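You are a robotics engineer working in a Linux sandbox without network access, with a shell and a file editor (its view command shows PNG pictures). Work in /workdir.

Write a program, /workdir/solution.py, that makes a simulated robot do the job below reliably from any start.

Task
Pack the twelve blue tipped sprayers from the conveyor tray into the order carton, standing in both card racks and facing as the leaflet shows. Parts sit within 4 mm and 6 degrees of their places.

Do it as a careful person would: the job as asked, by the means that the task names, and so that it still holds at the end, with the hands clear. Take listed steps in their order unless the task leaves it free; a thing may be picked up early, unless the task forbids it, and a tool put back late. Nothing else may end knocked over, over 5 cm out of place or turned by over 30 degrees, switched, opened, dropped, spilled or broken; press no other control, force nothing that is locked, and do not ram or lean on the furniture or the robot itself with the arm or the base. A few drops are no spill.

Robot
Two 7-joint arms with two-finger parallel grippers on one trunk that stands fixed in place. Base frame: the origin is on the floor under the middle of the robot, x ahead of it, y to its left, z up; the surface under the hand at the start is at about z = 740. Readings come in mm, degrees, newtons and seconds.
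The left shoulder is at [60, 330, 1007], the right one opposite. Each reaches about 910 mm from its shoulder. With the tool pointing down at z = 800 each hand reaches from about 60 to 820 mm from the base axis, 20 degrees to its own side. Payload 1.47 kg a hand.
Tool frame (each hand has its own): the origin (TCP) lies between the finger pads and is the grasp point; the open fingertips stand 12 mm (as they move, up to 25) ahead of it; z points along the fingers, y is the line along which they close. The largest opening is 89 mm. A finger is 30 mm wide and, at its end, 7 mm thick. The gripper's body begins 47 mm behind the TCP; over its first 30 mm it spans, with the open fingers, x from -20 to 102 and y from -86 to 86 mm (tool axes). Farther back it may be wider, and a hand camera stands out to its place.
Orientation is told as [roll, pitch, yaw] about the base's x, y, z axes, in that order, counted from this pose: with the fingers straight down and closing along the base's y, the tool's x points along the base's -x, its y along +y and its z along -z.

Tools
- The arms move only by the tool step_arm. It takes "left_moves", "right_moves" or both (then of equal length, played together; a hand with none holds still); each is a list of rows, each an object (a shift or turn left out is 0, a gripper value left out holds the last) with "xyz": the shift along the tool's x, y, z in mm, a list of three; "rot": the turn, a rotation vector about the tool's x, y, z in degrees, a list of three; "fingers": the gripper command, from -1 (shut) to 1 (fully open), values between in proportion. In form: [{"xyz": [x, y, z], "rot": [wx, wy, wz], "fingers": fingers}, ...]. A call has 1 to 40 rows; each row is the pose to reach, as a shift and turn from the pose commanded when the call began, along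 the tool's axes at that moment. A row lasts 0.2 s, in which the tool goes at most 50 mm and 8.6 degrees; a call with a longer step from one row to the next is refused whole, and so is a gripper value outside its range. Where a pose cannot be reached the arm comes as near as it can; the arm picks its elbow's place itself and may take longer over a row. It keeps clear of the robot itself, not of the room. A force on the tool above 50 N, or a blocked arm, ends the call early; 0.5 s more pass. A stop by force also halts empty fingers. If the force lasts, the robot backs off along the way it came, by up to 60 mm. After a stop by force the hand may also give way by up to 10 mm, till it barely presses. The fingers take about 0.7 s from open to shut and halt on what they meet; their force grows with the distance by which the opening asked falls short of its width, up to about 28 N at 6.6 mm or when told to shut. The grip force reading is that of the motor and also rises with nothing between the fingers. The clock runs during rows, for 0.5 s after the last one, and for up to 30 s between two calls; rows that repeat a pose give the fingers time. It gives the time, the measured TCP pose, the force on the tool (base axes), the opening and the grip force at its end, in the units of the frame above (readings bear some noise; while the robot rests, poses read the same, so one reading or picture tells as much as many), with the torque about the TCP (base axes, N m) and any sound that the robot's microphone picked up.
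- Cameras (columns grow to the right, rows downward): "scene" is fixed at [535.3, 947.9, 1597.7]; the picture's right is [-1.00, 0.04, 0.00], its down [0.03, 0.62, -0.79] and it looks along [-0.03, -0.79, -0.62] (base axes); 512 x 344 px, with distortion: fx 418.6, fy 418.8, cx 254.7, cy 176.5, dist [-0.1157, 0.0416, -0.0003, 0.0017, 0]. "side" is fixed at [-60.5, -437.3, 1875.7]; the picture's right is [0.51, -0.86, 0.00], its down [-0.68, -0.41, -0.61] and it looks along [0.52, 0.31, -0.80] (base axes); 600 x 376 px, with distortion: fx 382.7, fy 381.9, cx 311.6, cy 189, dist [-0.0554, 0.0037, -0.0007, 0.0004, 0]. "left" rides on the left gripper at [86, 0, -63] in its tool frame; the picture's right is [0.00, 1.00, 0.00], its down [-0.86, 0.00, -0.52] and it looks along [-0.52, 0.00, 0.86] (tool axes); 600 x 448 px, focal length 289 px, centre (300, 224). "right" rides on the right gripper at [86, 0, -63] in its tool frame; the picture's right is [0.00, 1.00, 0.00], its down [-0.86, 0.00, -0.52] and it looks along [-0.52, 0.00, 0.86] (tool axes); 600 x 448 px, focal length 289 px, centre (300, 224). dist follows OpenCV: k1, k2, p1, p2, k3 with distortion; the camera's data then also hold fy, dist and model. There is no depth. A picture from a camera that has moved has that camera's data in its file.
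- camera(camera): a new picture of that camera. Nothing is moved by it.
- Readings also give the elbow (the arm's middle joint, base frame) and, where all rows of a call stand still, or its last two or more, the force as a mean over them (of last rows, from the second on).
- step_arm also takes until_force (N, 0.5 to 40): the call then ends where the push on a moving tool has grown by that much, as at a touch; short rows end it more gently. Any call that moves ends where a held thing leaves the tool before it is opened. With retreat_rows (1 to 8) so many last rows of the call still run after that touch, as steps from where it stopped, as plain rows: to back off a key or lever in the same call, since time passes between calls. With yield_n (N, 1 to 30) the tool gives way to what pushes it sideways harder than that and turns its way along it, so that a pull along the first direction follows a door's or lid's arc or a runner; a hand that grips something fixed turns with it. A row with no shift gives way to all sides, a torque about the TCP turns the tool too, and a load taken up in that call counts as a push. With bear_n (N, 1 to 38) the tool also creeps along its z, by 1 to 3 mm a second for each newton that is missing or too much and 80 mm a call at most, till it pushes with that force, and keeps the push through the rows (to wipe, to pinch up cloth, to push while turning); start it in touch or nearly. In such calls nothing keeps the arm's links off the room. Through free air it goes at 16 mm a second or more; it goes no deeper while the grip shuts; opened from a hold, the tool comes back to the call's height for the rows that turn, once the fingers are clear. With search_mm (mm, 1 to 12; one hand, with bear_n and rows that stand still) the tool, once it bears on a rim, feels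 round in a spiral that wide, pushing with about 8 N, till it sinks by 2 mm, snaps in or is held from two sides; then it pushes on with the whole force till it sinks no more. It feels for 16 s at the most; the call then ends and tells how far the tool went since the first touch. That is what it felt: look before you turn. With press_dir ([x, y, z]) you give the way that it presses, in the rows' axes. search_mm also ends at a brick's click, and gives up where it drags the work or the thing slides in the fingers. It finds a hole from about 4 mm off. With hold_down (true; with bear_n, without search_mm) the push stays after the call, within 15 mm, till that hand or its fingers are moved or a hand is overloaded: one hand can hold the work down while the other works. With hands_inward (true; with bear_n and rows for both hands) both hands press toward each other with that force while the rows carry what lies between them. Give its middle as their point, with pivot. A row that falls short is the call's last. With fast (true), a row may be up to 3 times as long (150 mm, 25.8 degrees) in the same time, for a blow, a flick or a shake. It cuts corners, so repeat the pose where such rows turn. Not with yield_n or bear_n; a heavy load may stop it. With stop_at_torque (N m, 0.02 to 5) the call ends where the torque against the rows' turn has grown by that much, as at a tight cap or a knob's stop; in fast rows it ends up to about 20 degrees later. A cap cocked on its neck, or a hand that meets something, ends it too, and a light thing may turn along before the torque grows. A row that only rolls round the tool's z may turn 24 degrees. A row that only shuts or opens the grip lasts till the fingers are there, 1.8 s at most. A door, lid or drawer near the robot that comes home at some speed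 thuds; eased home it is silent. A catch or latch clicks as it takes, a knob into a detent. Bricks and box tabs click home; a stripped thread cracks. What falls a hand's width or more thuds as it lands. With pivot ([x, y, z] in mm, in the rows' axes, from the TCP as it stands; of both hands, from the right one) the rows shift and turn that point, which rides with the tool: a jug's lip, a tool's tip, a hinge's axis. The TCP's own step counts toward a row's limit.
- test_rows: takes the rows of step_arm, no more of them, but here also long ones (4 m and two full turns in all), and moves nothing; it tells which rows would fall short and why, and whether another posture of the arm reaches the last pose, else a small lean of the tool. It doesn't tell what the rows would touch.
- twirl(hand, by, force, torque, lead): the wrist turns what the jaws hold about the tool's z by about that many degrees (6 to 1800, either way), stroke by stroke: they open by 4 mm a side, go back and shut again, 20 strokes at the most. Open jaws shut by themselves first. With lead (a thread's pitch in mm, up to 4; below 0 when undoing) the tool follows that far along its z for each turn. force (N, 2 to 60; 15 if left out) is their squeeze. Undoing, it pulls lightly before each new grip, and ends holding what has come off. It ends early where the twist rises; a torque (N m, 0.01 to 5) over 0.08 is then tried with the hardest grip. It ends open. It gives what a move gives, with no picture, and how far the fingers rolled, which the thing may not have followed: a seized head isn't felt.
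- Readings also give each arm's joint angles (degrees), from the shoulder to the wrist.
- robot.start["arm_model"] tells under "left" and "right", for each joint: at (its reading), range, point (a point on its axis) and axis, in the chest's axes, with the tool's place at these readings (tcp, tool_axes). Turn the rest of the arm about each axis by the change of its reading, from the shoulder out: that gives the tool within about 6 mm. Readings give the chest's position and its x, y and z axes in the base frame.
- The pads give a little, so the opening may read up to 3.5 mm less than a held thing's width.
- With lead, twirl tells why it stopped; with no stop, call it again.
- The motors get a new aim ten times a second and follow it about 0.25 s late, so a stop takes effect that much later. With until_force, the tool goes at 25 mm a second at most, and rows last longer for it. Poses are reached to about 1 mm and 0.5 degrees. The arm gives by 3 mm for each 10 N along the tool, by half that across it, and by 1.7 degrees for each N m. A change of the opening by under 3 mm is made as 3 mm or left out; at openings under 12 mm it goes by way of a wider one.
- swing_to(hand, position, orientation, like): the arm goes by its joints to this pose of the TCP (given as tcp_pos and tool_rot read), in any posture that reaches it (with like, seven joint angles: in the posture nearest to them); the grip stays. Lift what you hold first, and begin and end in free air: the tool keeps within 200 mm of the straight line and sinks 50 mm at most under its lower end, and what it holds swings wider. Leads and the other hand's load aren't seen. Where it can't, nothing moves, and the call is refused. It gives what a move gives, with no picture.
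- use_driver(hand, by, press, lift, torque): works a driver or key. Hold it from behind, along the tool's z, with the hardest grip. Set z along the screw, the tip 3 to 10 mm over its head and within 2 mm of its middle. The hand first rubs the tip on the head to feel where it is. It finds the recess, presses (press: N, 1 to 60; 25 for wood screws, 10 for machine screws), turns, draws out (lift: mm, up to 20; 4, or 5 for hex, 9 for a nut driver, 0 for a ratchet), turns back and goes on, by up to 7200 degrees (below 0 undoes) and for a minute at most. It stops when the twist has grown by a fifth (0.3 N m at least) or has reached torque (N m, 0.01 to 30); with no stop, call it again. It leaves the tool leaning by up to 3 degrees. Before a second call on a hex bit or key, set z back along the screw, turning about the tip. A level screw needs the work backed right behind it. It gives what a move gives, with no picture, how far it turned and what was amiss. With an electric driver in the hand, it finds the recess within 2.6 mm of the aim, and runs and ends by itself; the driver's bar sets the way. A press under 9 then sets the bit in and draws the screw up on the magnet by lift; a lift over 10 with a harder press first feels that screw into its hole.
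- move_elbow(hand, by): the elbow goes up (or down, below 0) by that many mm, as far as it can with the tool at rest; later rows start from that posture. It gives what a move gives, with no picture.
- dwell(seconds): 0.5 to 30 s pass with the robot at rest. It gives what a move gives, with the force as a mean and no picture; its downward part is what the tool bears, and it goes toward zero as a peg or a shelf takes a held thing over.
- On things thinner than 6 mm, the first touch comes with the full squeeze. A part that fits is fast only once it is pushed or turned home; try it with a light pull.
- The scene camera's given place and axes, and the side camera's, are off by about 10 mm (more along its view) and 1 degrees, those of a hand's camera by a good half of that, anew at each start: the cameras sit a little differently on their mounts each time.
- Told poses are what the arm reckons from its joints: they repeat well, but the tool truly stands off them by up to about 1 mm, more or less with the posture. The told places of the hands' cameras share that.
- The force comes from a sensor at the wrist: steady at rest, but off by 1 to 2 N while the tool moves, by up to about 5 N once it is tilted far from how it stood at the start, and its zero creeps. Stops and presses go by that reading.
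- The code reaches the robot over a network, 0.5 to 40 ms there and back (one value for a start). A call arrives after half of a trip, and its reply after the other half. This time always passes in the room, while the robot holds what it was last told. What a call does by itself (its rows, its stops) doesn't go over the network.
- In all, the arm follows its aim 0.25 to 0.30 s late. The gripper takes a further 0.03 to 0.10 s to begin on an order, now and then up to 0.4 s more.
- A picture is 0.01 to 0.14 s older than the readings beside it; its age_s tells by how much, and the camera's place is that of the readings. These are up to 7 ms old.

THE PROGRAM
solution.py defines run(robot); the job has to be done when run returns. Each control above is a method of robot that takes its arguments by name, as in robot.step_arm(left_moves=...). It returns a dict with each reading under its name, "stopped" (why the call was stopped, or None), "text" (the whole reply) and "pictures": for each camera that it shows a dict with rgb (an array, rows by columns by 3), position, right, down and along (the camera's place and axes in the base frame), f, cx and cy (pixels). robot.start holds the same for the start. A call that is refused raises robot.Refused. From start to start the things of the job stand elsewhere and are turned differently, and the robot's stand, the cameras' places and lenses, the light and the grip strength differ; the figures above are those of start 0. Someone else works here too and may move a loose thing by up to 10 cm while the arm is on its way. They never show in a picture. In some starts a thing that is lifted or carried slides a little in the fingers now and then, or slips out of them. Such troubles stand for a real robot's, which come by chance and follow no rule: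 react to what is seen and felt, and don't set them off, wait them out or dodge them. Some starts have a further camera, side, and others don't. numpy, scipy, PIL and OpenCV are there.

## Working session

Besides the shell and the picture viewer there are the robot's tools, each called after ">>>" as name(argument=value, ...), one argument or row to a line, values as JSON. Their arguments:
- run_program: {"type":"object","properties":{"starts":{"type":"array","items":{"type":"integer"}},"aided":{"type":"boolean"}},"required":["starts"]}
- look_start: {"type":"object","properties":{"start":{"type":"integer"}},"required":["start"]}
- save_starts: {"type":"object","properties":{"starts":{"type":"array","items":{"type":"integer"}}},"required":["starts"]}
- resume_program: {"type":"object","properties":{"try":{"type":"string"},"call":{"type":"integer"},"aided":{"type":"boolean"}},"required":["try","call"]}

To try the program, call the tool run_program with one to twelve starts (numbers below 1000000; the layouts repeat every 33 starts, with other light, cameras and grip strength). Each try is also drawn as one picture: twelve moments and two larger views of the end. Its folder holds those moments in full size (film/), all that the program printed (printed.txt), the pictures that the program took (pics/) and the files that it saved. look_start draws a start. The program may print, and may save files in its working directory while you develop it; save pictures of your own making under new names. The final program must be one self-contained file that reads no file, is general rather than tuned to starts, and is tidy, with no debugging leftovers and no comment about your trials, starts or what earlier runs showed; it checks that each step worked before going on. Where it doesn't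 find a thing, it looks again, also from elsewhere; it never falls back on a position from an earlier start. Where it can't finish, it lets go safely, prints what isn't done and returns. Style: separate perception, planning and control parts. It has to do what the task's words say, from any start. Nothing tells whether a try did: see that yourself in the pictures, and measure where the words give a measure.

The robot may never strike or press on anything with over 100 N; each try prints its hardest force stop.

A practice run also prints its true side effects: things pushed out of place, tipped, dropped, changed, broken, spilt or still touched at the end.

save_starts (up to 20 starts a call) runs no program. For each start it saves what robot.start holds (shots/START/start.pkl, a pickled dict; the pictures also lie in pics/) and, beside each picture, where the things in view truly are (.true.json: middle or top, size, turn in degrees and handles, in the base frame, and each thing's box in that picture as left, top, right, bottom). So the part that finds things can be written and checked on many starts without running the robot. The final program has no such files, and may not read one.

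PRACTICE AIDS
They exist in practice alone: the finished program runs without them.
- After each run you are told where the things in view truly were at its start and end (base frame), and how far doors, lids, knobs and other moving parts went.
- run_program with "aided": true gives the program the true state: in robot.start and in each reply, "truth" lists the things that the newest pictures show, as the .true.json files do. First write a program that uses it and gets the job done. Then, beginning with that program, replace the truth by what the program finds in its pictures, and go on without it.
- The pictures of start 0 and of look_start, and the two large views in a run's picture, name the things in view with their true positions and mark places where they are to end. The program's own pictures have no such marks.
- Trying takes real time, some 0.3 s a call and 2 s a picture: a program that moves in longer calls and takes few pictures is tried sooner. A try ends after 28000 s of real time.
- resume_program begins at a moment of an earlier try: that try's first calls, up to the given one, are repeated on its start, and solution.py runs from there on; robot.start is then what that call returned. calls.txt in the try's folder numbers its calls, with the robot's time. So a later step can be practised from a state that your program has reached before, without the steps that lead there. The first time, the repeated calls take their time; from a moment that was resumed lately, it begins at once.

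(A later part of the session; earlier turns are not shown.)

```bash
cd /workdir && cat src/e_arm.py src/f_job.py
```

```text
# ======================================================================================
# Control
# ======================================================================================

class Arm:
    """Moves one arm by poses in the base frame and takes its camera's pictures."""
    LEVEL = np.diag([-1.0, 1.0, -1.0])

    def __init__(self, robot, hand):
        self.robot, self.hand = robot, hand
        self.reading = robot.start
        self.aim = self.pose         # the pose last commanded, from which the next rows count
        self.camera_in_tool = inverse(self.pose) @ told_pose(robot.start["pictures"][hand])
        self.mount = np.eye(4)       # the camera's true place against its told one
        self.bias = np.eye(4)        # a held sprayer's true pose against the one that the camera sees

    @property
    def pose(self):
        pose = shift(*self.reading[self.hand + "_tcp_pos"])
        turned = Rotation.from_euler("xyz", self.reading[self.hand + "_tool_rot"], degrees=True)
        pose[:3, :3] = turned.as_matrix() @ self.LEVEL
        return pose

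    @property
    def opening(self):
        return self.reading[self.hand + "_opening"]

    def call(self, tool, **arguments):
        try:
            self.reading = tool(**arguments)
        except self.robot.Refused as refusal:
            raise Trouble(f"the {self.hand} arm refused a move: {refusal}") from refusal

    def play(self, targets, step, opening=None, **options):
        """Leads the tool through the targets in straight lines. Tells why it was stopped, if it was."""
        path = straight_path([self.aim, *targets], step)
        while len(path) > 1:
            part, path = path[:39], path[38:]
            vectors = [as_vector(inverse(self.aim) @ pose).tolist() for pose in part[1:] + part[-1:] * 2]
            fingers = {} if opening is None else {"fingers": 2 * opening / FULL_OPENING - 1}
            rows = [{"xyz": vector[:3], "rot": vector[3:], **fingers} for vector in vectors]
            self.call(self.robot.step_arm, **{self.hand + "_moves": rows}, **options)
            self.aim = nearest_on_path(part, self.pose) if self.reading["stopped"] else part[-1]
            if (gap(self.aim, self.pose) > (2.5, 1.5)).any():
                self.aim = self.pose
            if self.reading["stopped"]:
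                return self.reading["stopped"]
        return None

    def move(self, *targets, step=45.0, opening=None):
        """A move through free air."""
        for way in (targets, targets[-1:]):
            stopped = self.play(way, step, opening)
            if stopped and "force" in stopped:
                raise Trouble(f"the {self.hand} hand met something: {stopped}")
            if stopped or (gap(self.pose, targets[-1]) < (3, 2)).all():
                return
        raise Trouble(f"the {self.hand} arm did not get where it should")

    def touch(self, target, step=5.0, force=3.0):
        """A slow move that ends at the first touch. Tells whether it touched."""
        return bool(self.play([target], step, until_force=force))

    def feel(self, target, step=5.0, force=3.0):
        """A slow move that ends where a touch is felt twice at the same spot. Tells whether it was."""
        last = None
        for _ in range(6):
            if not self.touch(target, step, force):
                return False
            if gap(self.aim, target)[0] < 1 or last is not None and gap(last, self.pose)[0] < 1.5:
                break
            last, step = self.pose, min(step, 2.5)
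        return True

    def grip(self, opening):
        self.call(self.robot.step_arm, **{self.hand + "_moves": [{"fingers": 2 * opening / FULL_OPENING - 1}]})

    def rise(self, z, step=45.0):
        if self.aim[2, 3] < z:
            self.move(within_reach(self.hand, shift(0, 0, z - self.aim[2, 3]) @ self.aim), step=step)

    def go_home(self):
        """To the waiting place beside the work, in a posture from which all later moves are possible."""
        home, posture = HOME[self.hand]
        self.rise(1010)
        angles = Rotation.from_matrix(home[:3, :3] @ self.LEVEL).as_euler("xyz", degrees=True)
        self.call(self.robot.swing_to, hand=self.hand, position=home[:3, 3].tolist(), orientation=angles.tolist(),
                  like=posture)
        self.aim = home if (gap(home, self.pose) < (3, 2)).all() else self.pose

    def look(self):
        picture = self.robot.camera(camera=self.hand)["pictures"][self.hand]
        return View(picture, self.camera_in_tool, self.mount, self.opening)

    def look_from(self, *targets, **options):
        self.move(*targets, **options)
        return self.look()


# ======================================================================================
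# The job
# ======================================================================================

TABLE_DECK_Z = TABLE_Z + RACK_HEIGHT
CARTON_DECK_Z = CARTON_FLOOR_Z + RACK_HEIGHT


class Packer:
    def __init__(self, robot):
        self.left, self.right = Arm(robot, "left"), Arm(robot, "right")
        self.carton = None
        self.racks = []              # poses of the racks in the carton, left one first
        self.filled = set()          # (rack, hole) of the holes that hold a sprayer
        self.packed = set()          # places whose sprayer was seen to sit right

    # ---- Looking around -------------------------------------------------------------

    def calibrate(self, arm, x, y, deck_z):
        for dx, dy, height in ((0, 0, 340), (-30, 20, 300), (10, -20, 380)):
            views = [arm.look_from(pose) for pose in survey_points(arm.hand, x + dx, y + dy, deck_z + height)]
            mount = find_mount(views, deck_z)
            if mount is not None:
                arm.mount = mount
                return
        raise Trouble(f"the {arm.hand} camera could not be calibrated on the racks")

    def find_loose_racks(self, spread=ON_A_LEVEL):
        """The racks on the table, the one nearest to the carton first."""
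        for x, y in ((590, -430), (600, -280), (560, -600), (480, -430)):
            view = self.right.look_from(viewpoint("right", x, y, 1190, 60))
            racks = [pose for pose, _ in find_racks(view, TABLE_DECK_Z, spread)
                     if self.carton is None or flat_distance(pose, self.carton) > 120]
            if racks:
                return sorted(racks, key=lambda pose: -pose[1, 3])
        raise Trouble("no rack was found on the table")

    def find_carton(self):
        for x, y in ((590, -100), (560, -200), (600, 0)):
            view = self.right.look_from(viewpoint("right", x, y, 1220, 60))
            rough, _ = spot_carton(view, x + span(200, 2.5), y + span(200, 2.5), 2)
            self.carton = fit_carton(self.right.look_from(viewpoint("right", *rough[:2, 3], 1130, 90)), rough)
            if self.carton is not None:
                return
        raise Trouble("the carton was not found")

    # ---- Racks ----------------------------------------------------------------------

    def take_rack(self, slot):
        """Grips a rack by its tab and lifts it. Gives its pose in the tool's frame."""
        arm = self.right
        rack = self.find_loose_racks()[0]
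        for _ in range(6):
            grip, tilt = plan_rack_grip(rack, slot)
            tool = rack_grip(rack, grip, tilt)
            arm.move(within_reach("right", shift(0, 0, 110) @ tool), opening=40)
            for height in (110, 45, 0):
                if height == 45:
                    arm.move(shift(0, 0, height) @ tool, step=20)
                elif height == 0 and arm.feel(tool):
                    break
                seen = [pose for pose, _ in find_racks(arm.look(), TABLE_DECK_Z) if flat_distance(pose, rack) < 125]
                if not seen:
                    break
                former, rack = rack, min(seen, key=lambda pose: flat_distance(pose, rack))
                if flat_distance(rack, former) > 4 or abs(wrap(yaw_of(rack) - yaw_of(former))) > 3:
                    break
                tool = rack_grip(rack, grip, tilt)
            else:
                arm.grip(0)
                if 2 < arm.opening < 7:
                    arm.move(shift(0, 0, 40) @ arm.aim, step=15)
                    return inverse(grip)
                arm.grip(40)
            arm.move(shift(0, 0, max(0.0, tool[2, 3] + 45 - arm.pose[2, 3])) @ arm.aim, step=15)
            if not seen:
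                arm.rise(1040)
                rack = self.find_loose_racks()[0]
        raise Trouble("a rack could not be gripped")

    def held_rack(self, held):
        arm = self.right
        view = arm.look()
        if arm.opening < 2:
            raise Dropped("a rack slipped out of the fingers")
        pose = fit_held_rack(view, view.tool @ held)
        return held if pose is None else inverse(view.tool) @ pose

    def lower_rack(self, held, slot, entry):
        """Lowers the held rack into the carton beside its slot, moves it over and sets it down."""
        arm = self.right

        def tool(x, y, foot_z):
            return slot @ shift(x, y, foot_z - CARTON_FLOOR_Z) @ inverse(held)

        arm.rise(1050, step=25)
        arm.move(within_reach("right", tool(0, entry, 925)), step=30)
        for x in (0, 0, 2.5, -2.5):
            arm.move(tool(x, entry, 908), step=20)
            held = self.held_rack(held)
            arm.move(tool(x, entry, 902))
            if not arm.feel(tool(x, entry, 876), step=3):
                break
        else:
            raise Trouble("a rack does not go into the carton")
        if abs(entry) > 10:
            arm.feel(tool(0, entry, 762))
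        arm.feel(tool(0, 0, 762 if abs(entry) > 10 else 876))
        arm.feel(tool(0, 0, 762))
        held = self.held_rack(held)
        arm.feel(tool(0, 0, 753), step=2)
        arm.touch(tool(0, 0, 745), step=2)
        if (arm.pose @ held)[2, 3] > CARTON_DECK_Z + 6:
            raise Trouble("a rack does not go down to the carton's floor")
        arm.grip(24)
        arm.move(arm.aim @ shift(0, 0, -45), step=15)
        arm.rise(1040)

    def racks_in_carton(self, arm):
        x, y = self.carton[:2, 3]
        for dx, heading in ((-20, 90), (-60, 45), (20, 0)):
            view = arm.look_from(viewpoint(arm.hand, x + dx, y, 1150, heading if arm is self.right else -heading))
            racks = [pose for pose, _ in find_racks(view, CARTON_DECK_Z) if flat_distance(pose, self.carton) < 70]
            if len(racks) > len(self.racks):
                return sorted(racks, key=lambda pose: -pose[1, 3])
        return self.racks

    def pack_racks(self):
        for side, entry in ((1, -80), (-1, 3)):
            slot = self.carton @ shift(0, side * RACK_SLOT_Y, RACK_HEIGHT)
            self.lower_rack(self.take_rack(slot), slot, entry)
            count = len(self.racks)
            self.racks = self.racks_in_carton(self.right)
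            if len(self.racks) == count:
                raise Trouble("a rack is not seen in the carton")
            self.right.go_home()

    # ---- Sprayers -------------------------------------------------------------------

    def seat(self, place):
        rack, hole, heading = place
        return seat_of(self.racks[rack], hole, heading)

    def find_in_tray(self):
        """The blue tipped sprayers in the tray, those nearest to the robot first."""
        x, y = self.carton[:2, 3] + [0, 320]
        wanted, sprayers = len(packing_order()) - len(self.filled), []
        for dx, dy in ((-10, 0), (-70, -50), (50, 60), (50, -50), (-70, 60), (0, 180)):
            view = self.left.look_from(viewpoint("left", x + dx, y + dy, 1190, -90))
            for pose in find_upright_sprayers(view, TRAY_DECK_Z, (x - 250, x + 250), (y - 200, y + 350)):
                if all(flat_distance(pose, other) > 25 for other in sprayers):
                    sprayers.append(pose)
            if len(sprayers) >= wanted:
                break
        nearest = min((pose[0, 3] for pose in sprayers), default=0)
        return sorted(sprayers, key=lambda pose: (round((pose[0, 3] - nearest) / 55), pose[1, 3]))

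    def look_at_sprayer(self, arm, seat, fit, *way):
        """Measures the sprayer that stands at or near this seat."""
        for back, height in ((0, 85), (15, 110), (-15, 70)):
            above = seat @ shift(-back, 0, height) @ SPRAYER_GRIP
            tool = within_reach(arm.hand, tipped(above, tilt_at_seat(arm.hand, seat, SPRAYER_GRIP), above[:3, 3]))
            pose, share = fit(arm.look_from(*way, tool, opening=42), seat)
            if share > GOOD_FIT:
                return pose
            way = ()
        return None

    def grip_sprayer(self, arm, sprayer, seat, play):
        """Closes the fingers on a sprayer's head, straightening it over its seat. Gives its pose in the tool's frame."""
        head = carry(sprayer, HEAD_MIDDLE)
        standing = upright(*head, yaw_of(sprayer)) @ inverse(shift(*HEAD_MIDDLE))
        tilt = tilt_at_seat(arm.hand, standing, SPRAYER_GRIP)
        around = around_head(standing, SPRAYER_GRIP, tilt)
        opening = opening_around_head(tilt, play)
        arm.move(within_reach(arm.hand, around @ shift(0, 0, -42)), around @ shift(0, 0, -30), opening=opening, step=20)
        if arm.feel(around) and gap(arm.pose, around)[0] > 5:
            arm.move(around @ shift(0, 0, -30), step=10)
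            raise Trouble("the fingers do not get around a sprayer")
        across = inverse(around) @ in_hole(seat, tilt) @ SPRAYER_GRIP
        if abs(across[1, 3]) > 2:
            arm.touch(around @ shift(0, across[1, 3], 0), step=2, force=5)
        arm.grip(0)
        if not 24 < arm.opening < 33:
            arm.grip(opening)
            arm.move(arm.aim @ shift(0, 0, -30), step=10)
            raise Trouble("the fingers did not close on a sprayer's head")
        view = arm.look()
        held = between_fingers(inverse(view.tool) @ sprayer)
        seen, share = fit_held_sprayer(view, view.tool @ held @ inverse(arm.bias))
        if share < GOOD_FIT:
            return held
        if tilt < 2 and tilt_of(sprayer) < 0.1:
            arm.bias = inverse(seen) @ view.tool @ held
        return inverse(view.tool) @ seen @ arm.bias

    def held_sprayer(self, arm, view, held):
        """The held sprayer's pose in the tool's frame, taken anew from the picture if it has slid."""
        if arm.opening < 20:
            raise Dropped("a sprayer slipped out of the fingers")
        seen, share = fit_held_sprayer(view, view.tool @ held @ inverse(arm.bias))
        now = between_fingers(inverse(view.tool) @ seen @ arm.bias)
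        return now if share > GOOD_FIT and (gap(now, held) > (1.0, 0.9)).any() else held

    def draw_out(self, arm, seat, held):
        arm.move(*(tool_in_hole(arm.hand, seat, held, lift) for lift in (10, 40, TUBE_LENGTH + 14)), step=20)
        arm.move(tool_aloft(arm.hand, seat, held, CARRY_TIP_Z))

    def bring_over(self, arm, place, held):
        """Carries the held sprayer to where the camera sees its hole, and measures the hole."""
        rack, hole, _ = place
        empty = [hole] + [k for k in range(len(HOLES)) if abs(k - hole) == 1 and (rack, k) not in self.filled]
        for back, nearer in ((85, 0), (100, 20), (75, -20)):
            tool = tool_aloft(arm.hand, shift(-nearer, 0, 0) @ self.seat(place) @ shift(-back, 0, 0), held, CARRY_TIP_Z)
            view = arm.look_from(tool)
            held = self.held_sprayer(arm, view, held)
            pose = refit_rack(view, self.racks[rack], empty)
            if pose is not None:
                self.racks[rack] = pose
                return held
        raise Trouble("the next hole is not seen to be free")

    def thread_tube(self, arm, seat, held):
        """Lowers the tube through the hole. Gives the sprayer's pose in the hand."""
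        way = [tool_aloft(arm.hand, seat, held, 905)]
        for nudge in [np.eye(4)] * 2 + ring(4, 4) + ring(7, 8):
            for _ in range(3):
                view = arm.look_from(*way, tool_in_hole(arm.hand, seat @ nudge, held, TUBE_LENGTH + 18), step=25)
                former, held, way = held, self.held_sprayer(arm, view, held), []
                if held is former:
                    break
            arm.touch(tool_in_hole(arm.hand, seat @ nudge, held, TUBE_LENGTH - 12), step=3, force=2)
            if (arm.pose @ held)[2, 3] - seat[2, 3] < TUBE_LENGTH - 6:
                return held
            way = [arm.aim @ held @ shift(0, 0, 10) @ inverse(held)]
        raise Trouble("a sprayer's tube does not find its hole")

    def set_down(self, arm, seat, held):
        """Lowers the collar into its recess, feeling around if it lands on the deck, and lets go.

        Gives the seat as it was felt.
        """
        arm.touch(tool_in_hole(arm.hand, seat, held, 14))
        held = self.held_sprayer(arm, arm.look(), held)
        tilt = tilt_at_seat(arm.hand, seat, inverse(held))
        for nudge in [np.eye(4)] + ring(1.8, 6) + ring(3.2, 6) + [np.eye(4)]:
            found = seat @ nudge
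            arm.play([in_hole(found, tilt, lift) @ inverse(held) for lift in (7, -0.5)], 2, until_force=2)
            if (arm.pose @ held)[2, 3] - in_hole(found, tilt)[2, 3] < 1.8:
                break
            arm.move(arm.aim @ held @ shift(0, 0, 3) @ inverse(held))
        at_wall = abs(carry(inverse(self.carton), seat[:3, 3])[0]) > 110
        arm.grip(opening_around_head(tilt, 1.7 if at_wall else 2.7))
        if tilt > 1:
            arm.move(around_head(found, inverse(held), tilt), step=2)
        arm.move(arm.aim @ shift(0, 0, -28), step=7)
        return found

    def put(self, arm, place, held):
        held = self.bring_over(arm, place, held)
        seat = self.seat(place)
        seat = self.set_down(arm, seat, self.thread_tube(arm, seat, held))
        self.filled.add(place[:2])
        return seat

    def settle(self, arm, place, seat):
        """Checks that the sprayer at this place sits right, and sets it anew if it does not."""
        for attempt in range(4):
            sprayer = self.look_at_sprayer(arm, seat, fit_sprayer_in_hole)
            if sprayer is None:
                raise Trouble("a sprayer is not seen in its hole")
            if tilt_of(sprayer) < 4.5 and abs(wrap(yaw_of(sprayer) - place[2])) < 3.5 + attempt / 2:
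                self.packed.add(place)
                return
            if attempt < 3:
                held = self.grip_sprayer(arm, sprayer, seat, 2.3)
                arm.move(shift(0, 0, 10) @ arm.aim, step=5)
                seat = self.set_down(arm, seat, held)
        raise Trouble("a sprayer does not sit right")

    def pack_sprayer(self, guess, place):
        left, right = self.left, self.right
        sprayer = self.look_at_sprayer(left, guess, fit_upright_sprayer)
        if sprayer is None:
            raise Trouble("a sprayer is no longer seen in the tray")
        held = self.grip_sprayer(left, sprayer, sprayer, 6)
        self.draw_out(left, sprayer, held)
        arm = left
        if place[2] > 0:
            seat = self.put(left, RELAY, held)
            left.go_home()
            arm = right
            sprayer = self.look_at_sprayer(arm, seat, fit_sprayer_in_hole,
                                           within_reach("right", shift(0, 0, 150) @ seat @ SPRAYER_GRIP))
            if sprayer is None:
                raise Trouble("the sprayer is not seen at the relay")
            if tilt_of(sprayer) < 0.1:
                seat = sprayer
            held = self.grip_sprayer(arm, sprayer, seat, 6)
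            self.draw_out(arm, seat, held)
            self.filled.discard(RELAY[:2])
        self.settle(arm, place, self.put(arm, place, held))
        arm.go_home()

    def work(self):
        self.left.go_home()
        self.right.go_home()
        racks = self.find_loose_racks((8, 8, 8, 1, 1, 3))
        self.calibrate(self.right, *np.mean([pose[:2, 3] for pose in racks], axis=0), TABLE_DECK_Z)
        self.find_carton()
        self.pack_racks()
        self.calibrate(self.left, *self.carton[:2, 3] + [-20, 0], CARTON_DECK_Z)
        self.left.go_home()
        for guess, place in zip(self.find_in_tray(), packing_order()):
            self.pack_sprayer(guess, place)


def run(robot):
    try:
        Packer(robot).work()
    except Trouble as trouble:
        print("Not done:", trouble)
```

```bash
cd /workdir && cat dev/hook.py build.py dev/short.py dev/stats.py dev/align.py dev/data.py dev/t_show.py dev/draw.py; nproc; free -g
```

```text
# ---- dev hook ----
import json, sys, time, traceback
np.set_printoptions(precision=1, suppress=True, linewidth=200)
def log(*a):
    with open('log.txt', 'a') as f: print(*a, file=f)
def P6(p):
    e = Rotation.from_matrix(p[:3, :3]).as_euler('xyz', degrees=True)
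    return '[%.1f %.1f %.1f | %.1f %.1f %.1f]' % (*p[:3, 3], *e)
STATE = {'n': 0, 'truth': None, 'pic': 0, 'packer': None, 'last': None}
def callers():
    f = sys._getframe(2); names = []
    while f:
        if type(f.f_locals.get('self')).__name__ in ('Packer', 'Arm') and f.f_code.co_name not in ('call', 'play', 'work', '__play', '__held', '__grip'): names.append(f.f_code.co_name)
        f = f.f_back
    return names
class Spy:
    def __init__(s, robot):
        s.robot = robot; s.start = robot.start; s.Refused = robot.Refused
    def __getattr__(s, name):
        fn = getattr(s.robot, name)
        def call(**kw):
            names = callers()
            try: r = fn(**kw)
            except s.robot.Refused as e:
                log('REFUSED', name, names[:3], e); raise
            STATE['n'] += 1; STATE['last'] = r
            if r.get('truth'): STATE['truth'] = r['truth']
            hs = [h for h in ('left', 'right') if h + '_moves' in kw or kw.get('hand') == h or kw.get('camera') == h]
            extra = [x[:400].replace('the force on the tool changed by as much as was asked', 'TOUCH').replace('the commanded pose now lies on the row\'s line, as far along as', '~') for x in r['text'].split('\n') if not any(x.startswith(k) for k in ('t:', 'left_', 'right_', 'chest', 'left joints', 'right joints'))]
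            if name == 'camera':
                if hs:
                    h = hs[0]; STATE['pic'] += 1
                    pk = STATE['packer']
                    with open('pictruth.jsonl', 'a') as f:
                        print(json.dumps({'n': STATE['n'], 'hand': h, 'tag': names[:4], 'cit': getattr(pk, h).camera_in_tool.tolist(), 'op': getattr(pk, h).opening,
                                          'mount': getattr(pk, h).mount.tolist(), 'truth': r.get('truth')}), file=f)
                log(STATE['n'], 'PIC', kw['camera'], '<'.join(names[:4]))
            else:
                for h in hs:
                    log(STATE['n'], 't%.0f' % r['t'], h[0], '<'.join(names[:3]), len(kw.get(h + '_moves', [])), r[h + '_tcp_pos'], r[h + '_tool_rot'], 'F', r[h + '_force'], 'op', r[h + '_opening'],
                        'q', np.round(r[h + '_joint angles']).astype(int).tolist(), *extra)
            return r
        return call
def true_near(name, point):
    ts = [t for t in STATE['truth'] or [] if name in t['name']]
    return min(ts, key=lambda t: np.linalg.norm(np.array(t['centre']) - point)) if ts else None
def vs_sprayer(p):
    c = carry(p, [8, 0, 0]); t = true_near('sprayer', c)
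    if t is None: return ''
    return 'err %s yaw %.1f tilt %.1f/%s' % (c - t['centre'], wrap(yaw_of(p) - t['yaw']), tilt_of(p), t['tilt'])
def vs_rack(p):
    c = carry(p, [0, 0, -5]); t = true_near('rack', c)
    if t is None: return ''
    return 'err %s yaw %.1f tilt %.1f/%s' % (c - t['centre'], wrap(yaw_of(p) - t['yaw'] - 90, 180), tilt_of(p), t['tilt'])
def spy(name, describe):
    fn = globals().get(name)
    if fn is None: return
    def wrapped(*a, **k):
        STATE['depth'] = STATE.get('depth', 0) + 1; t = time.process_time()
        try: r = fn(*a, **k)
        finally: STATE['depth'] -= 1
        if STATE['depth'] == 0:
            try: log('    >', name, '%.1fs' % (time.process_time() - t), describe(r, *a))
            except Exception as e: log('    > spy error', name, repr(e))
        return r
    globals()[name] = wrapped
def d_spr(r, *a): return '%s q %.2f %s' % (P6(r[0]), r[1], vs_sprayer(r[0]))
def d_held(r, view, expected, *a): return d_spr(r) + ' vs expected ' + P6(inverse(expected) @ r[0])
def d_rack(r, *a): return 'None' if r is None else P6(r) + ' ' + vs_rack(r)
spy('find_racks', lambda r, *a: '; '.join(d_rack(p) for p, _ in r))
spy('refit_rack', d_rack)
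spy('fit_held_rack', lambda r, v, e, *a: d_rack(r) + ('' if r is None else ' vs expected ' + P6(inverse(e) @ r)))
spy('find_mount', lambda r, *a: 'None' if r is None else P6(r) + str(np.round(Rotation.from_matrix(r[:3, :3]).as_rotvec(degrees=True), 2).tolist()))
spy('spot_carton', lambda r, *a: P6(r[0]) + ' %.2f' % r[1])
spy('fit_carton', lambda r, *a: ('None' if r is None else P6(r)) + str([(t['name'][13:], t.get('pivot')) for t in STATE['truth'] or [] if 'flap' in t['name']]))
spy('fit_upright_sprayer', d_spr)
spy('fit_sprayer_in_hole', d_spr)
spy('fit_held_sprayer', d_held)
spy('find_upright_sprayers', lambda r, *a: '%d\n        ' % len(r) + '\n        '.join(P6(p) + ' ' + vs_sprayer(p) for p in r))
_init = Packer.__init__
def __init(self, robot):
    _init(self, robot); STATE['packer'] = self
Packer.__init__ = __init
_trouble = Trouble.__init__
def __trouble(self, *a):
    _trouble(self, *a)
    if callers(): log('TROUBLE', type(self).__name__, *a, callers()[:4])
Trouble.__init__ = __trouble
_run = run
def run(robot):
    try: _run(Spy(robot))
    except Exception:
        log(traceback.format_exc()); print(traceback.format_exc()[-600:])
    log('END calls', STATE['n'], 'pics', STATE['pic'], 'cpu %.0f' % time.process_time())

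_play = Arm.play
def __play(self, *a, **k):
    r = _play(self, *a, **k); e = as_vector(inverse(self.aim) @ self.pose)
    if np.abs(e[:3]).max() > .7 or np.abs(e[3:]).max() > .5: log('      aim-err', e)
    return r
Arm.play = __play
_held = Packer.held_sprayer
def __held(self, arm, view, held):
    r = _held(self, arm, view, held)
    log('    > held', 'SLID ' + P6(inverse(held) @ r) if r is not held else 'same', vs_sprayer(view.tool @ r))
    return r
Packer.held_sprayer = __held
_grip = Packer.grip_sprayer
def __grip(self, arm, *a):
    r = _grip(self, arm, *a); log('    > gripped', P6(SPRAYER_GRIP @ r), 'bias', P6(arm.bias)); return r
Packer.grip_sprayer = __grip
import glob,sys
src=''.join(open(f).read() for f in sorted(glob.glob('/workdir/src/*.py'))).rstrip()+'\n'
open('/workdir/core.py','w').write(src)
if len(sys.argv)>1: open('/workdir/solution.py','w').write(src+''.join('\n\n'+open(f).read() for f in sys.argv[1:] if f!='final'))
import sys,re
# short.py log from to : compact view
a,b=(int(sys.argv[2]),int(sys.argv[3])) if len(sys.argv)>3 else (0,10**9)
n=0
for l in open(sys.argv[1]+'/log.txt'):
    m=re.match(r'(\d+) ',l)
    if m: n=int(m.group(1))
    if a<=n<=b and ' PIC ' not in l:
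        l=re.sub(r' q \[[^\]]*\]','',l) if '-q' not in sys.argv else l
        l=l.replace(', ',' ').replace('look_from','lf').replace('_sprayer','_s')
        print(l.rstrip()[:int(next((x[2:] for x in sys.argv if x.startswith('-w')),230))])
import sys,re,collections,numpy as np
for run in sys.argv[1:]:
    L=open(run+'/log.txt').read().split('\n');T=collections.Counter();N=collections.Counter();t0=0
    for l in L:
        m=re.match(r'\d+ t(\d+) . (\S+)',l)
        if m:
            k=next((x for x in m.group(2).split('<') if x not in('move','touch','feel','look_from','rise','grip','play')),'?');t=int(m.group(1));T[k]+=t-t0;N[k]+=1;t0=t
    print(run[5:],'t',t0,'slid',sum('SLID' in l for l in L),'aimerr',sum('aim-err' in l for l in L),'None',sum('None' in l for l in L),'trouble',[l[8:70] for l in L if l.startswith('TROUBLE')])
    print('    ',' '.join('%s %d/%ds'%(k,N[k],T[k]) for k in T))
import sys,re,numpy as np
np.set_printoptions(precision=1,suppress=True,linewidth=200,sign=' ',floatmode='fixed')
def vec(s): return np.array([float(x) for x in s.replace('|',' ').split()])
for run in sys.argv[1:]:
    L=open(run+'/log.txt').read().split('\n');R={};hand=None;stage=None
    for l in L:
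        if 'find_mount' in l or 'fit_carton' in l: print(l[:170])
        m=re.match(r'\d+ t\d+ (.) (\S+) \d+ \[[^]]*\] \[([^]]*)\]',l)
        if m: hand,stage=m.group(1),m.group(2);hd=round((float(m.group(3).split(',')[2])+180)/90)*90%360
        e=re.search(r'err \[([^]]*)\]',l)
        if not e: continue
        e=vec(e.group(1))
        k='hole' if 'refit_rack' in l else 'held' if '> held' in l and 'set_down' in stage else 'seen' if 'fit_held_sp' in l and 'set_down' in stage else 'stand' if 'fit_upright' in l or 'fit_sprayer_in' in l else 'seen@grip' if 'fit_held_sp' in l and 'grip' in stage else None
        if k:
            c,s=np.cos(np.radians(hd)),np.sin(np.radians(hd));R.setdefault((hand,hd,k),[]).append([c*e[0]+s*e[1],-s*e[0]+c*e[1],e[2]])
    for k in sorted(R): print('  ',k,len(R[k]),np.mean(R[k],0),np.std(R[k],0))
import glob,json,os,numpy as np
from PIL import Image
def picture(f):
    c=json.load(open(f[:-4]+'.json'));c={k:(np.array(v,float) if isinstance(v,list) else v) for k,v in c.items()}
    c['rgb']=np.array(Image.open(f).convert('RGB'));return c
def index(run):
    fs=sorted((f for f in glob.glob(run+'/pics/*.png') if ('left' in f or 'right' in f) and not os.path.basename(f).startswith('000_')),key=lambda f:int(os.path.basename(f).split('_')[0]))
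    ds=[json.loads(l) for l in open(run+'/pictruth.jsonl')]
    assert len(fs)==len(ds),(len(fs),len(ds))
    for f,d in zip(fs,ds): d['file']=f;assert d['hand'] in f
    return ds
def view(f,opening=40,mount=np.eye(4)):
    import core
    return core.View(picture(f),core.CAMERA_IN_TOOL,mount,opening)
def dview(d):
    import core
    return core.View(picture(d['file']),np.array(d['cit']),np.array(d['mount']),d['op'])
def at(run,n): return next(d for d in index(run) if d['n']==n)
import sys; sys.path[:0]=['.','dev']
from core import *; from data import *; import draw
D={d['n']:d for d in index(sys.argv[1])}
ims=[]
for n in sys.argv[4:]:
    im=draw.overlay(picture(D[int(n)]['file'])['rgb'],[],float(sys.argv[3]));cv2.putText(im,n,(5,20),0,.7,(255,255,0),2);ims.append(im)
draw.save(ims,int(sys.argv[2]))
import numpy as np,cv2
from PIL import Image
import core
def overlay(rgb,sets,s=2,box=None):
    "sets: list of (pixels Nx2,colour)"
    box=box or (0,0,rgb.shape[1],rgb.shape[0])
    im=cv2.resize(np.ascontiguousarray(rgb[box[1]:box[3],box[0]:box[2]]),None,fx=s,fy=s,interpolation=cv2.INTER_CUBIC)
    for px,c in sets:
        for u,v in (np.asarray(px).reshape(-1,2)-box[:2])*s-.5:
            if abs(u)<9999 and abs(v)<9999: cv2.circle(im,(int(u*16),int(v*16)),14,c,-1,cv2.LINE_AA,4)
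    return im
def save(ims,cols,f='/tmp/m.png'):
    w=max(i.shape[1] for i in ims);h=max(i.shape[0] for i in ims);M=np.zeros((h*((len(ims)+cols-1)//cols),w*cols,3),np.uint8)
    for k,i in enumerate(ims): M[k//cols*h:k//cols*h+i.shape[0],k%cols*w:k%cols*w+i.shape[1]]=i
    Image.fromarray(M).save(f)
2
               total        used        free      shared  buff/cache   available
Mem:               3           0           3           0           0           3
Swap:              0           0           0
```

```bash
cd /workdir && ls runs | tail -12; python dev/short.py runs/015_start3 20 200 -w200 | tail -45; echo ------; python dev/short.py runs/015_start9 20 200 -w200 | tail -22
```

```text
010_start8
010_start9
011_start14
012_start3
013_start3
014_start3
015_start0
015_start14
015_start17
015_start3
015_start7
015_start9
    > find_racks 0.1s [624.2 -287.1 814.0 | 0.0 -0.0 -8.1] err [ 0.2  0.9 -0. ] yaw -0.1 tilt 0.0/0; [582.7 -581.7 814.0 | -0.0 -0.0 43.5] err [ 0.7  0.3 -0. ] yaw 0.5 tilt 0.0/0
23 t34 r move<take_rack<pack_racks 8 [624.4 -286.9 973.5] [-0.1 0.2 -98.1] F [0.0 -0.1 0.1] op 40.3
    > find_racks 0.1s [624.6 -287.7 814.0 | -0.0 -0.0 -8.2] err [0.6 0.3 0. ] yaw -0.2 tilt 0.0/0
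25 t36 r move<take_rack<pack_racks 6 [623.9 -287.3 909.0] [-0.1 0.2 -98.1] F [0.0 0.0 0.1] op 40.3
      aim-err [ 0.3 -0.7  0.   0.1  0.2 -0.1]
    > find_racks 0.1s [624.7 -287.3 814.0 | -0.0 -0.0 -8.2] err [ 0.7  0.7 -0. ] yaw -0.2 tilt 0.0/0
27 t39 r touch<feel<take_rack 12 [624.4 -287.5 863.8] [-0.1 0.2 -98.1] F [-0.1 0.1 0.2] op 40.3
    > find_racks 0.1s [624.5 -287.6 814.0 | -0.0 -0.0 -8.2] err [0.5 0.4 0. ] yaw -0.2 tilt 0.0/0
29 t40 r grip<take_rack<pack_racks 1 [624.4 -287.6 863.8] [-0.1 0.2 -98.2] F [-0.1 0.3 0.3] op 4.0
30 t42 r move<take_rack<pack_racks 5 [624.8 -287.7 904.2] [-0.1 0.2 -98.1] F [-0.2 0.2 -0.6] op 4.0
31 t44 r move<rise<lower_rack 8 [624.1 -287.1 1050.2] [-0.1 0.2 -98.1] F [0.0 0.0 -0.7] op 4.0
32 t46 r move<lower_rack<pack_racks 8 [585.6 -131.0 1049.0] [0.1 0.0 -89.8] F [0.0 -0.1 -0.8] op 4.0
33 t47 r move<lower_rack<pack_racks 3 [584.8 -131.2 1031.4] [0.1 0.0 -89.8] F [0.1 0.1 -0.8] op 4.0
    > fit_held_rack 0.0s [585.7 -131.3 981.7 | -0.9 -0.0 0.3] err [ 0.7  0.6 -0.3] yaw 0.3 tilt 0.9/0 vs expected [0.3 -0.9 0.2 | -0.9 0.1 0.2]
35 t48 r move<lower_rack<pack_racks 3 [584.9 -131.0 1025.7] [0.3 0.7 -89.9] F [-0.1 0.0 -0.6] op 4.0
36 t51 r touch<feel<lower_rack 11 [584.6 -130.6 999.7] [0.3 0.7 -89.8] F [0.0 0.0 -0.7] op 4.0
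37 t57 r touch<feel<lower_rack 25 [584.6 -130.3 885.7] [0.3 0.7 -89.9] F [0.0 0.1 -0.5] op 4.0
38 t61 r touch<feel<lower_rack 19 [585.0 -50.6 885.5] [0.3 0.7 -89.9] F [-0.1 -0.1 -0.7] op 4.0
39 t62 r touch<feel<lower_rack 3 [585.0 -50.6 885.6] [0.3 0.7 -89.9] F [-0.2 0.0 -0.6] op 4.0
    > fit_held_rack 0.0s [585.5 -50.4 835.7 | 0.1 -0.3 0.3] err [ 0.5  0.6 -0.3] yaw 0.3 tilt 0.3/1 vs expected [-0.0 -0.1 -0.1 | 0.3 -0.1 0.1]
41 t64 r touch<feel<lower_rack 7 [584.7 -50.2 876.6] [0.3 0.6 -89.9] F [0.0 -0.1 -0.4] op 4.0
42 t66 r touch<lower_rack<pack_racks 7 [584.9 -50.4 870.1] [0.2 0.6 -89.9] F [1.0 0.5 2.3] op 4.0
      aim-err [ 0.1  0.3 -1.2 -0.2  0.1 -0.2]
43 t67 r grip<lower_rack<pack_racks 1 [584.8 -50.4 868.8] [0.2 0.6 -89.9] F [0.0 0.0 -0.2] op 24.0
44 t69 r move<lower_rack<pack_racks 5 [584.5 -50.5 914.2] [0.2 0.6 -89.9] F [0.0 0.1 0.0] op 24.0
45 t70 r move<rise<lower_rack 5 [584.1 -51.1 1040.2] [0.2 0.6 -89.9] F [-0.1 0.3 -0.1] op 24.0
46 t72 r move<lf<racks_in_carton 6 [565.1 -150.7 1056.0] [0.0 25.1 -89.9] F [-0.8 -0.3 -0.1] op 24.0
    > find_racks 0.1s [585.1 -49.5 820.0 | 0.0 -0.0 0.3] err [ 0.1  0.5 -0. ] yaw 0.3 tilt 0.0/0
48 t74 r go_home<pack_racks 0 [440.1 -470.6 1100.3] [0.0 25.0 -90.0] F [-1.0 -0.2 -0.2] op 24.0
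49 t76 r move<lf<find_loose_racks 6 [564.4 -473.9 1096.2] [-0.2 24.9 -119.9] F [-0.1 -0.2 -0.5] op 24.0
    > find_racks 0.1s [582.6 -582.0 814.0 | 0.0 0.0 43.5] err [ 0.6 -0.   0. ] yaw 0.5 tilt 0.0/0
51 t79 r move<take_rack<pack_racks 16 [582.6 -582.0 974.0] [0.2 -0.2 133.4] F [-0.1 0.2 0.1] op 40.0
    > find_racks 0.1s [582.1 -581.8 814.0 | 0.0 -0.0 43.5] err [0.1 0.2 0. ] yaw 0.5 tilt 0.0/0
53 t81 r move<take_rack<pack_racks 6 [581.3 -581.6 908.5] [0.2 -0.2 133.5] F [0.0 0.1 0.1] op 40.0
    > find_racks 0.1s [582.2 -581.8 814.0 | 0.0 -0.0 43.5] err [0.2 0.2 0. ] yaw 0.5 tilt 0.0/0
55 t84 r touch<feel<take_rack 12 [582.3 -581.7 864.2] [0.2 -0.2 133.4] F [0.0 -0.1 0.0] op 40.0
    > find_racks 0.1s [582.3 -581.9 814.0 | 0.0 -0.0 43.5] err [0.3 0.1 0. ] yaw 0.5 tilt 0.0/0
57 t86 r grip<take_rack<pack_racks 1 [581.9 -582.1 864.2] [0.0 -0.1 133.5] F [-0.2 0.0 -0.1] op 4.0
58 t87 r move<take_rack<pack_racks 5 [582.6 -581.9 903.9] [0.0 -0.1 133.5] F [-0.1 0.2 -0.7] op 4.0
59 t89 r move<rise<lower_rack 8 [582.2 -582.0 1050.1] [0.0 -0.1 133.5] F [-0.1 0.2 -0.7] op 4.0
60 t91 r move<lower_rack<pack_racks 17 [583.3 -335.0 1049.4] [-0.1 0.2 109.1] F [-0.1 0.0 0.4] op 0.0 heard: thud stopped in row 9 (right hand): the held thing left the tool; the commanded pose is now
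61 t94 r move<lower_rack<pack_racks 12 [584.3 -145.3 1031.4] [0.0 0.3 90.2] F [-0.1 0.1 0.1] op 0.0
      aim-err [ 0.2  1.   0.6  0.   0.3 -0. ]
TROUBLE Dropped a rack slipped out of the fingers ['held_rack' 'lower_rack' 'pack_racks']
END calls 62 pics 21 cpu 3
------
    > fit_carton 0.0s [686.5 -101.5 746.0 | -0.0 -0.0 0.2][('right flap' [685.0 -203.0 890.0]) ('left flap' [685.0 3.0 890.0])]
21 t28 r move<lf<find_loose_racks 10 [563.8 -474.3 1096.1] [0.0 25.1 -119.8] F [0.0 0.7 -0.1] op 88.8
    > find_racks 0.1s [724.7 -521.2 814.0 | 0.0 0.0 0.9] err [ 1.7 -1.2 -0. ] yaw -0.1 tilt 0.0/0; [684.7 -343.0 814.0 | -0.0 0.0 -7.7] err [ 0.7 -2.  -0. ] yaw 0.3 tilt 0.0/0
23 t31 r move<take_rack<pack_racks 7 [684.7 -342.7 974.2] [-0.1 0.1 -97.5] F [-0.1 0.4 0.0] op 40.0
    > find_racks 0.1s [685.3 -342.7 814.0 | -0.0 0.0 -7.7] err [ 1.3 -1.7  0. ] yaw 0.3 tilt 0.0/0; [725.0 -521.7 814.0 | 0.0 -0.0 0.8] err [ 2.  -1.7  0. ] yaw -0.2 tilt 0.0/0
25 t33 r move<take_rack<pack_racks 6 [684.7 -342.5 909.1] [-0.2 0.1 -97.5] F [-0.1 0.2 -0.3] op 40.0
    > find_racks 0.1s [685.1 -342.4 814.0 | -0.0 0.0 -7.7] err [ 1.1 -1.4 -0. ] yaw 0.3 tilt 0.0/0
27 t36 r touch<feel<take_rack 12 [685.0 -343.1 864.2] [-0.1 0.1 -97.5] F [-0.2 0.1 0.2] op 39.6
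    > find_racks 0.1s [685.2 -342.6 814.0 | -0.0 -0.0 -7.7] err [ 1.2 -1.6  0. ] yaw 0.3 tilt 0.0/0
29 t37 r grip<take_rack<pack_racks 1 [685.1 -343.2 864.2] [-0.1 0.1 -97.5] F [0.0 0.3 0.0] op 4.0
30 t38 r move<take_rack<pack_racks 5 [684.5 -342.5 904.3] [-0.1 0.1 -97.5] F [0.1 0.1 -0.7] op 4.0
31 t40 r move<rise<lower_rack 8 [684.8 -342.6 1049.8] [-0.1 0.1 -97.5] F [-0.1 0.2 -0.1] op 0.0 heard: thud stopped in row 7 (right hand): the held thing left the tool; the commanded pose is now the m
32 t43 r move<lower_rack<pack_racks 9 [670.3 -138.2 1049.4] [-0.2 0.2 -89.7] F [-0.1 0.2 -0.2] op 0.0
      aim-err [-0.4 -1.1 -0.4  0.2  0.2 -0.1]
33 t44 r move<lower_rack<pack_racks 4 [684.9 -133.3 1032.1] [-0.2 0.2 -89.7] F [-0.1 0.3 -0.1] op 0.0
      aim-err [-0.3 -1.7 -0.1  0.2  0.2 -0.1]
TROUBLE Dropped a rack slipped out of the fingers ['held_rack' 'lower_rack' 'pack_racks']
END calls 34 pics 14 cpu 2
```

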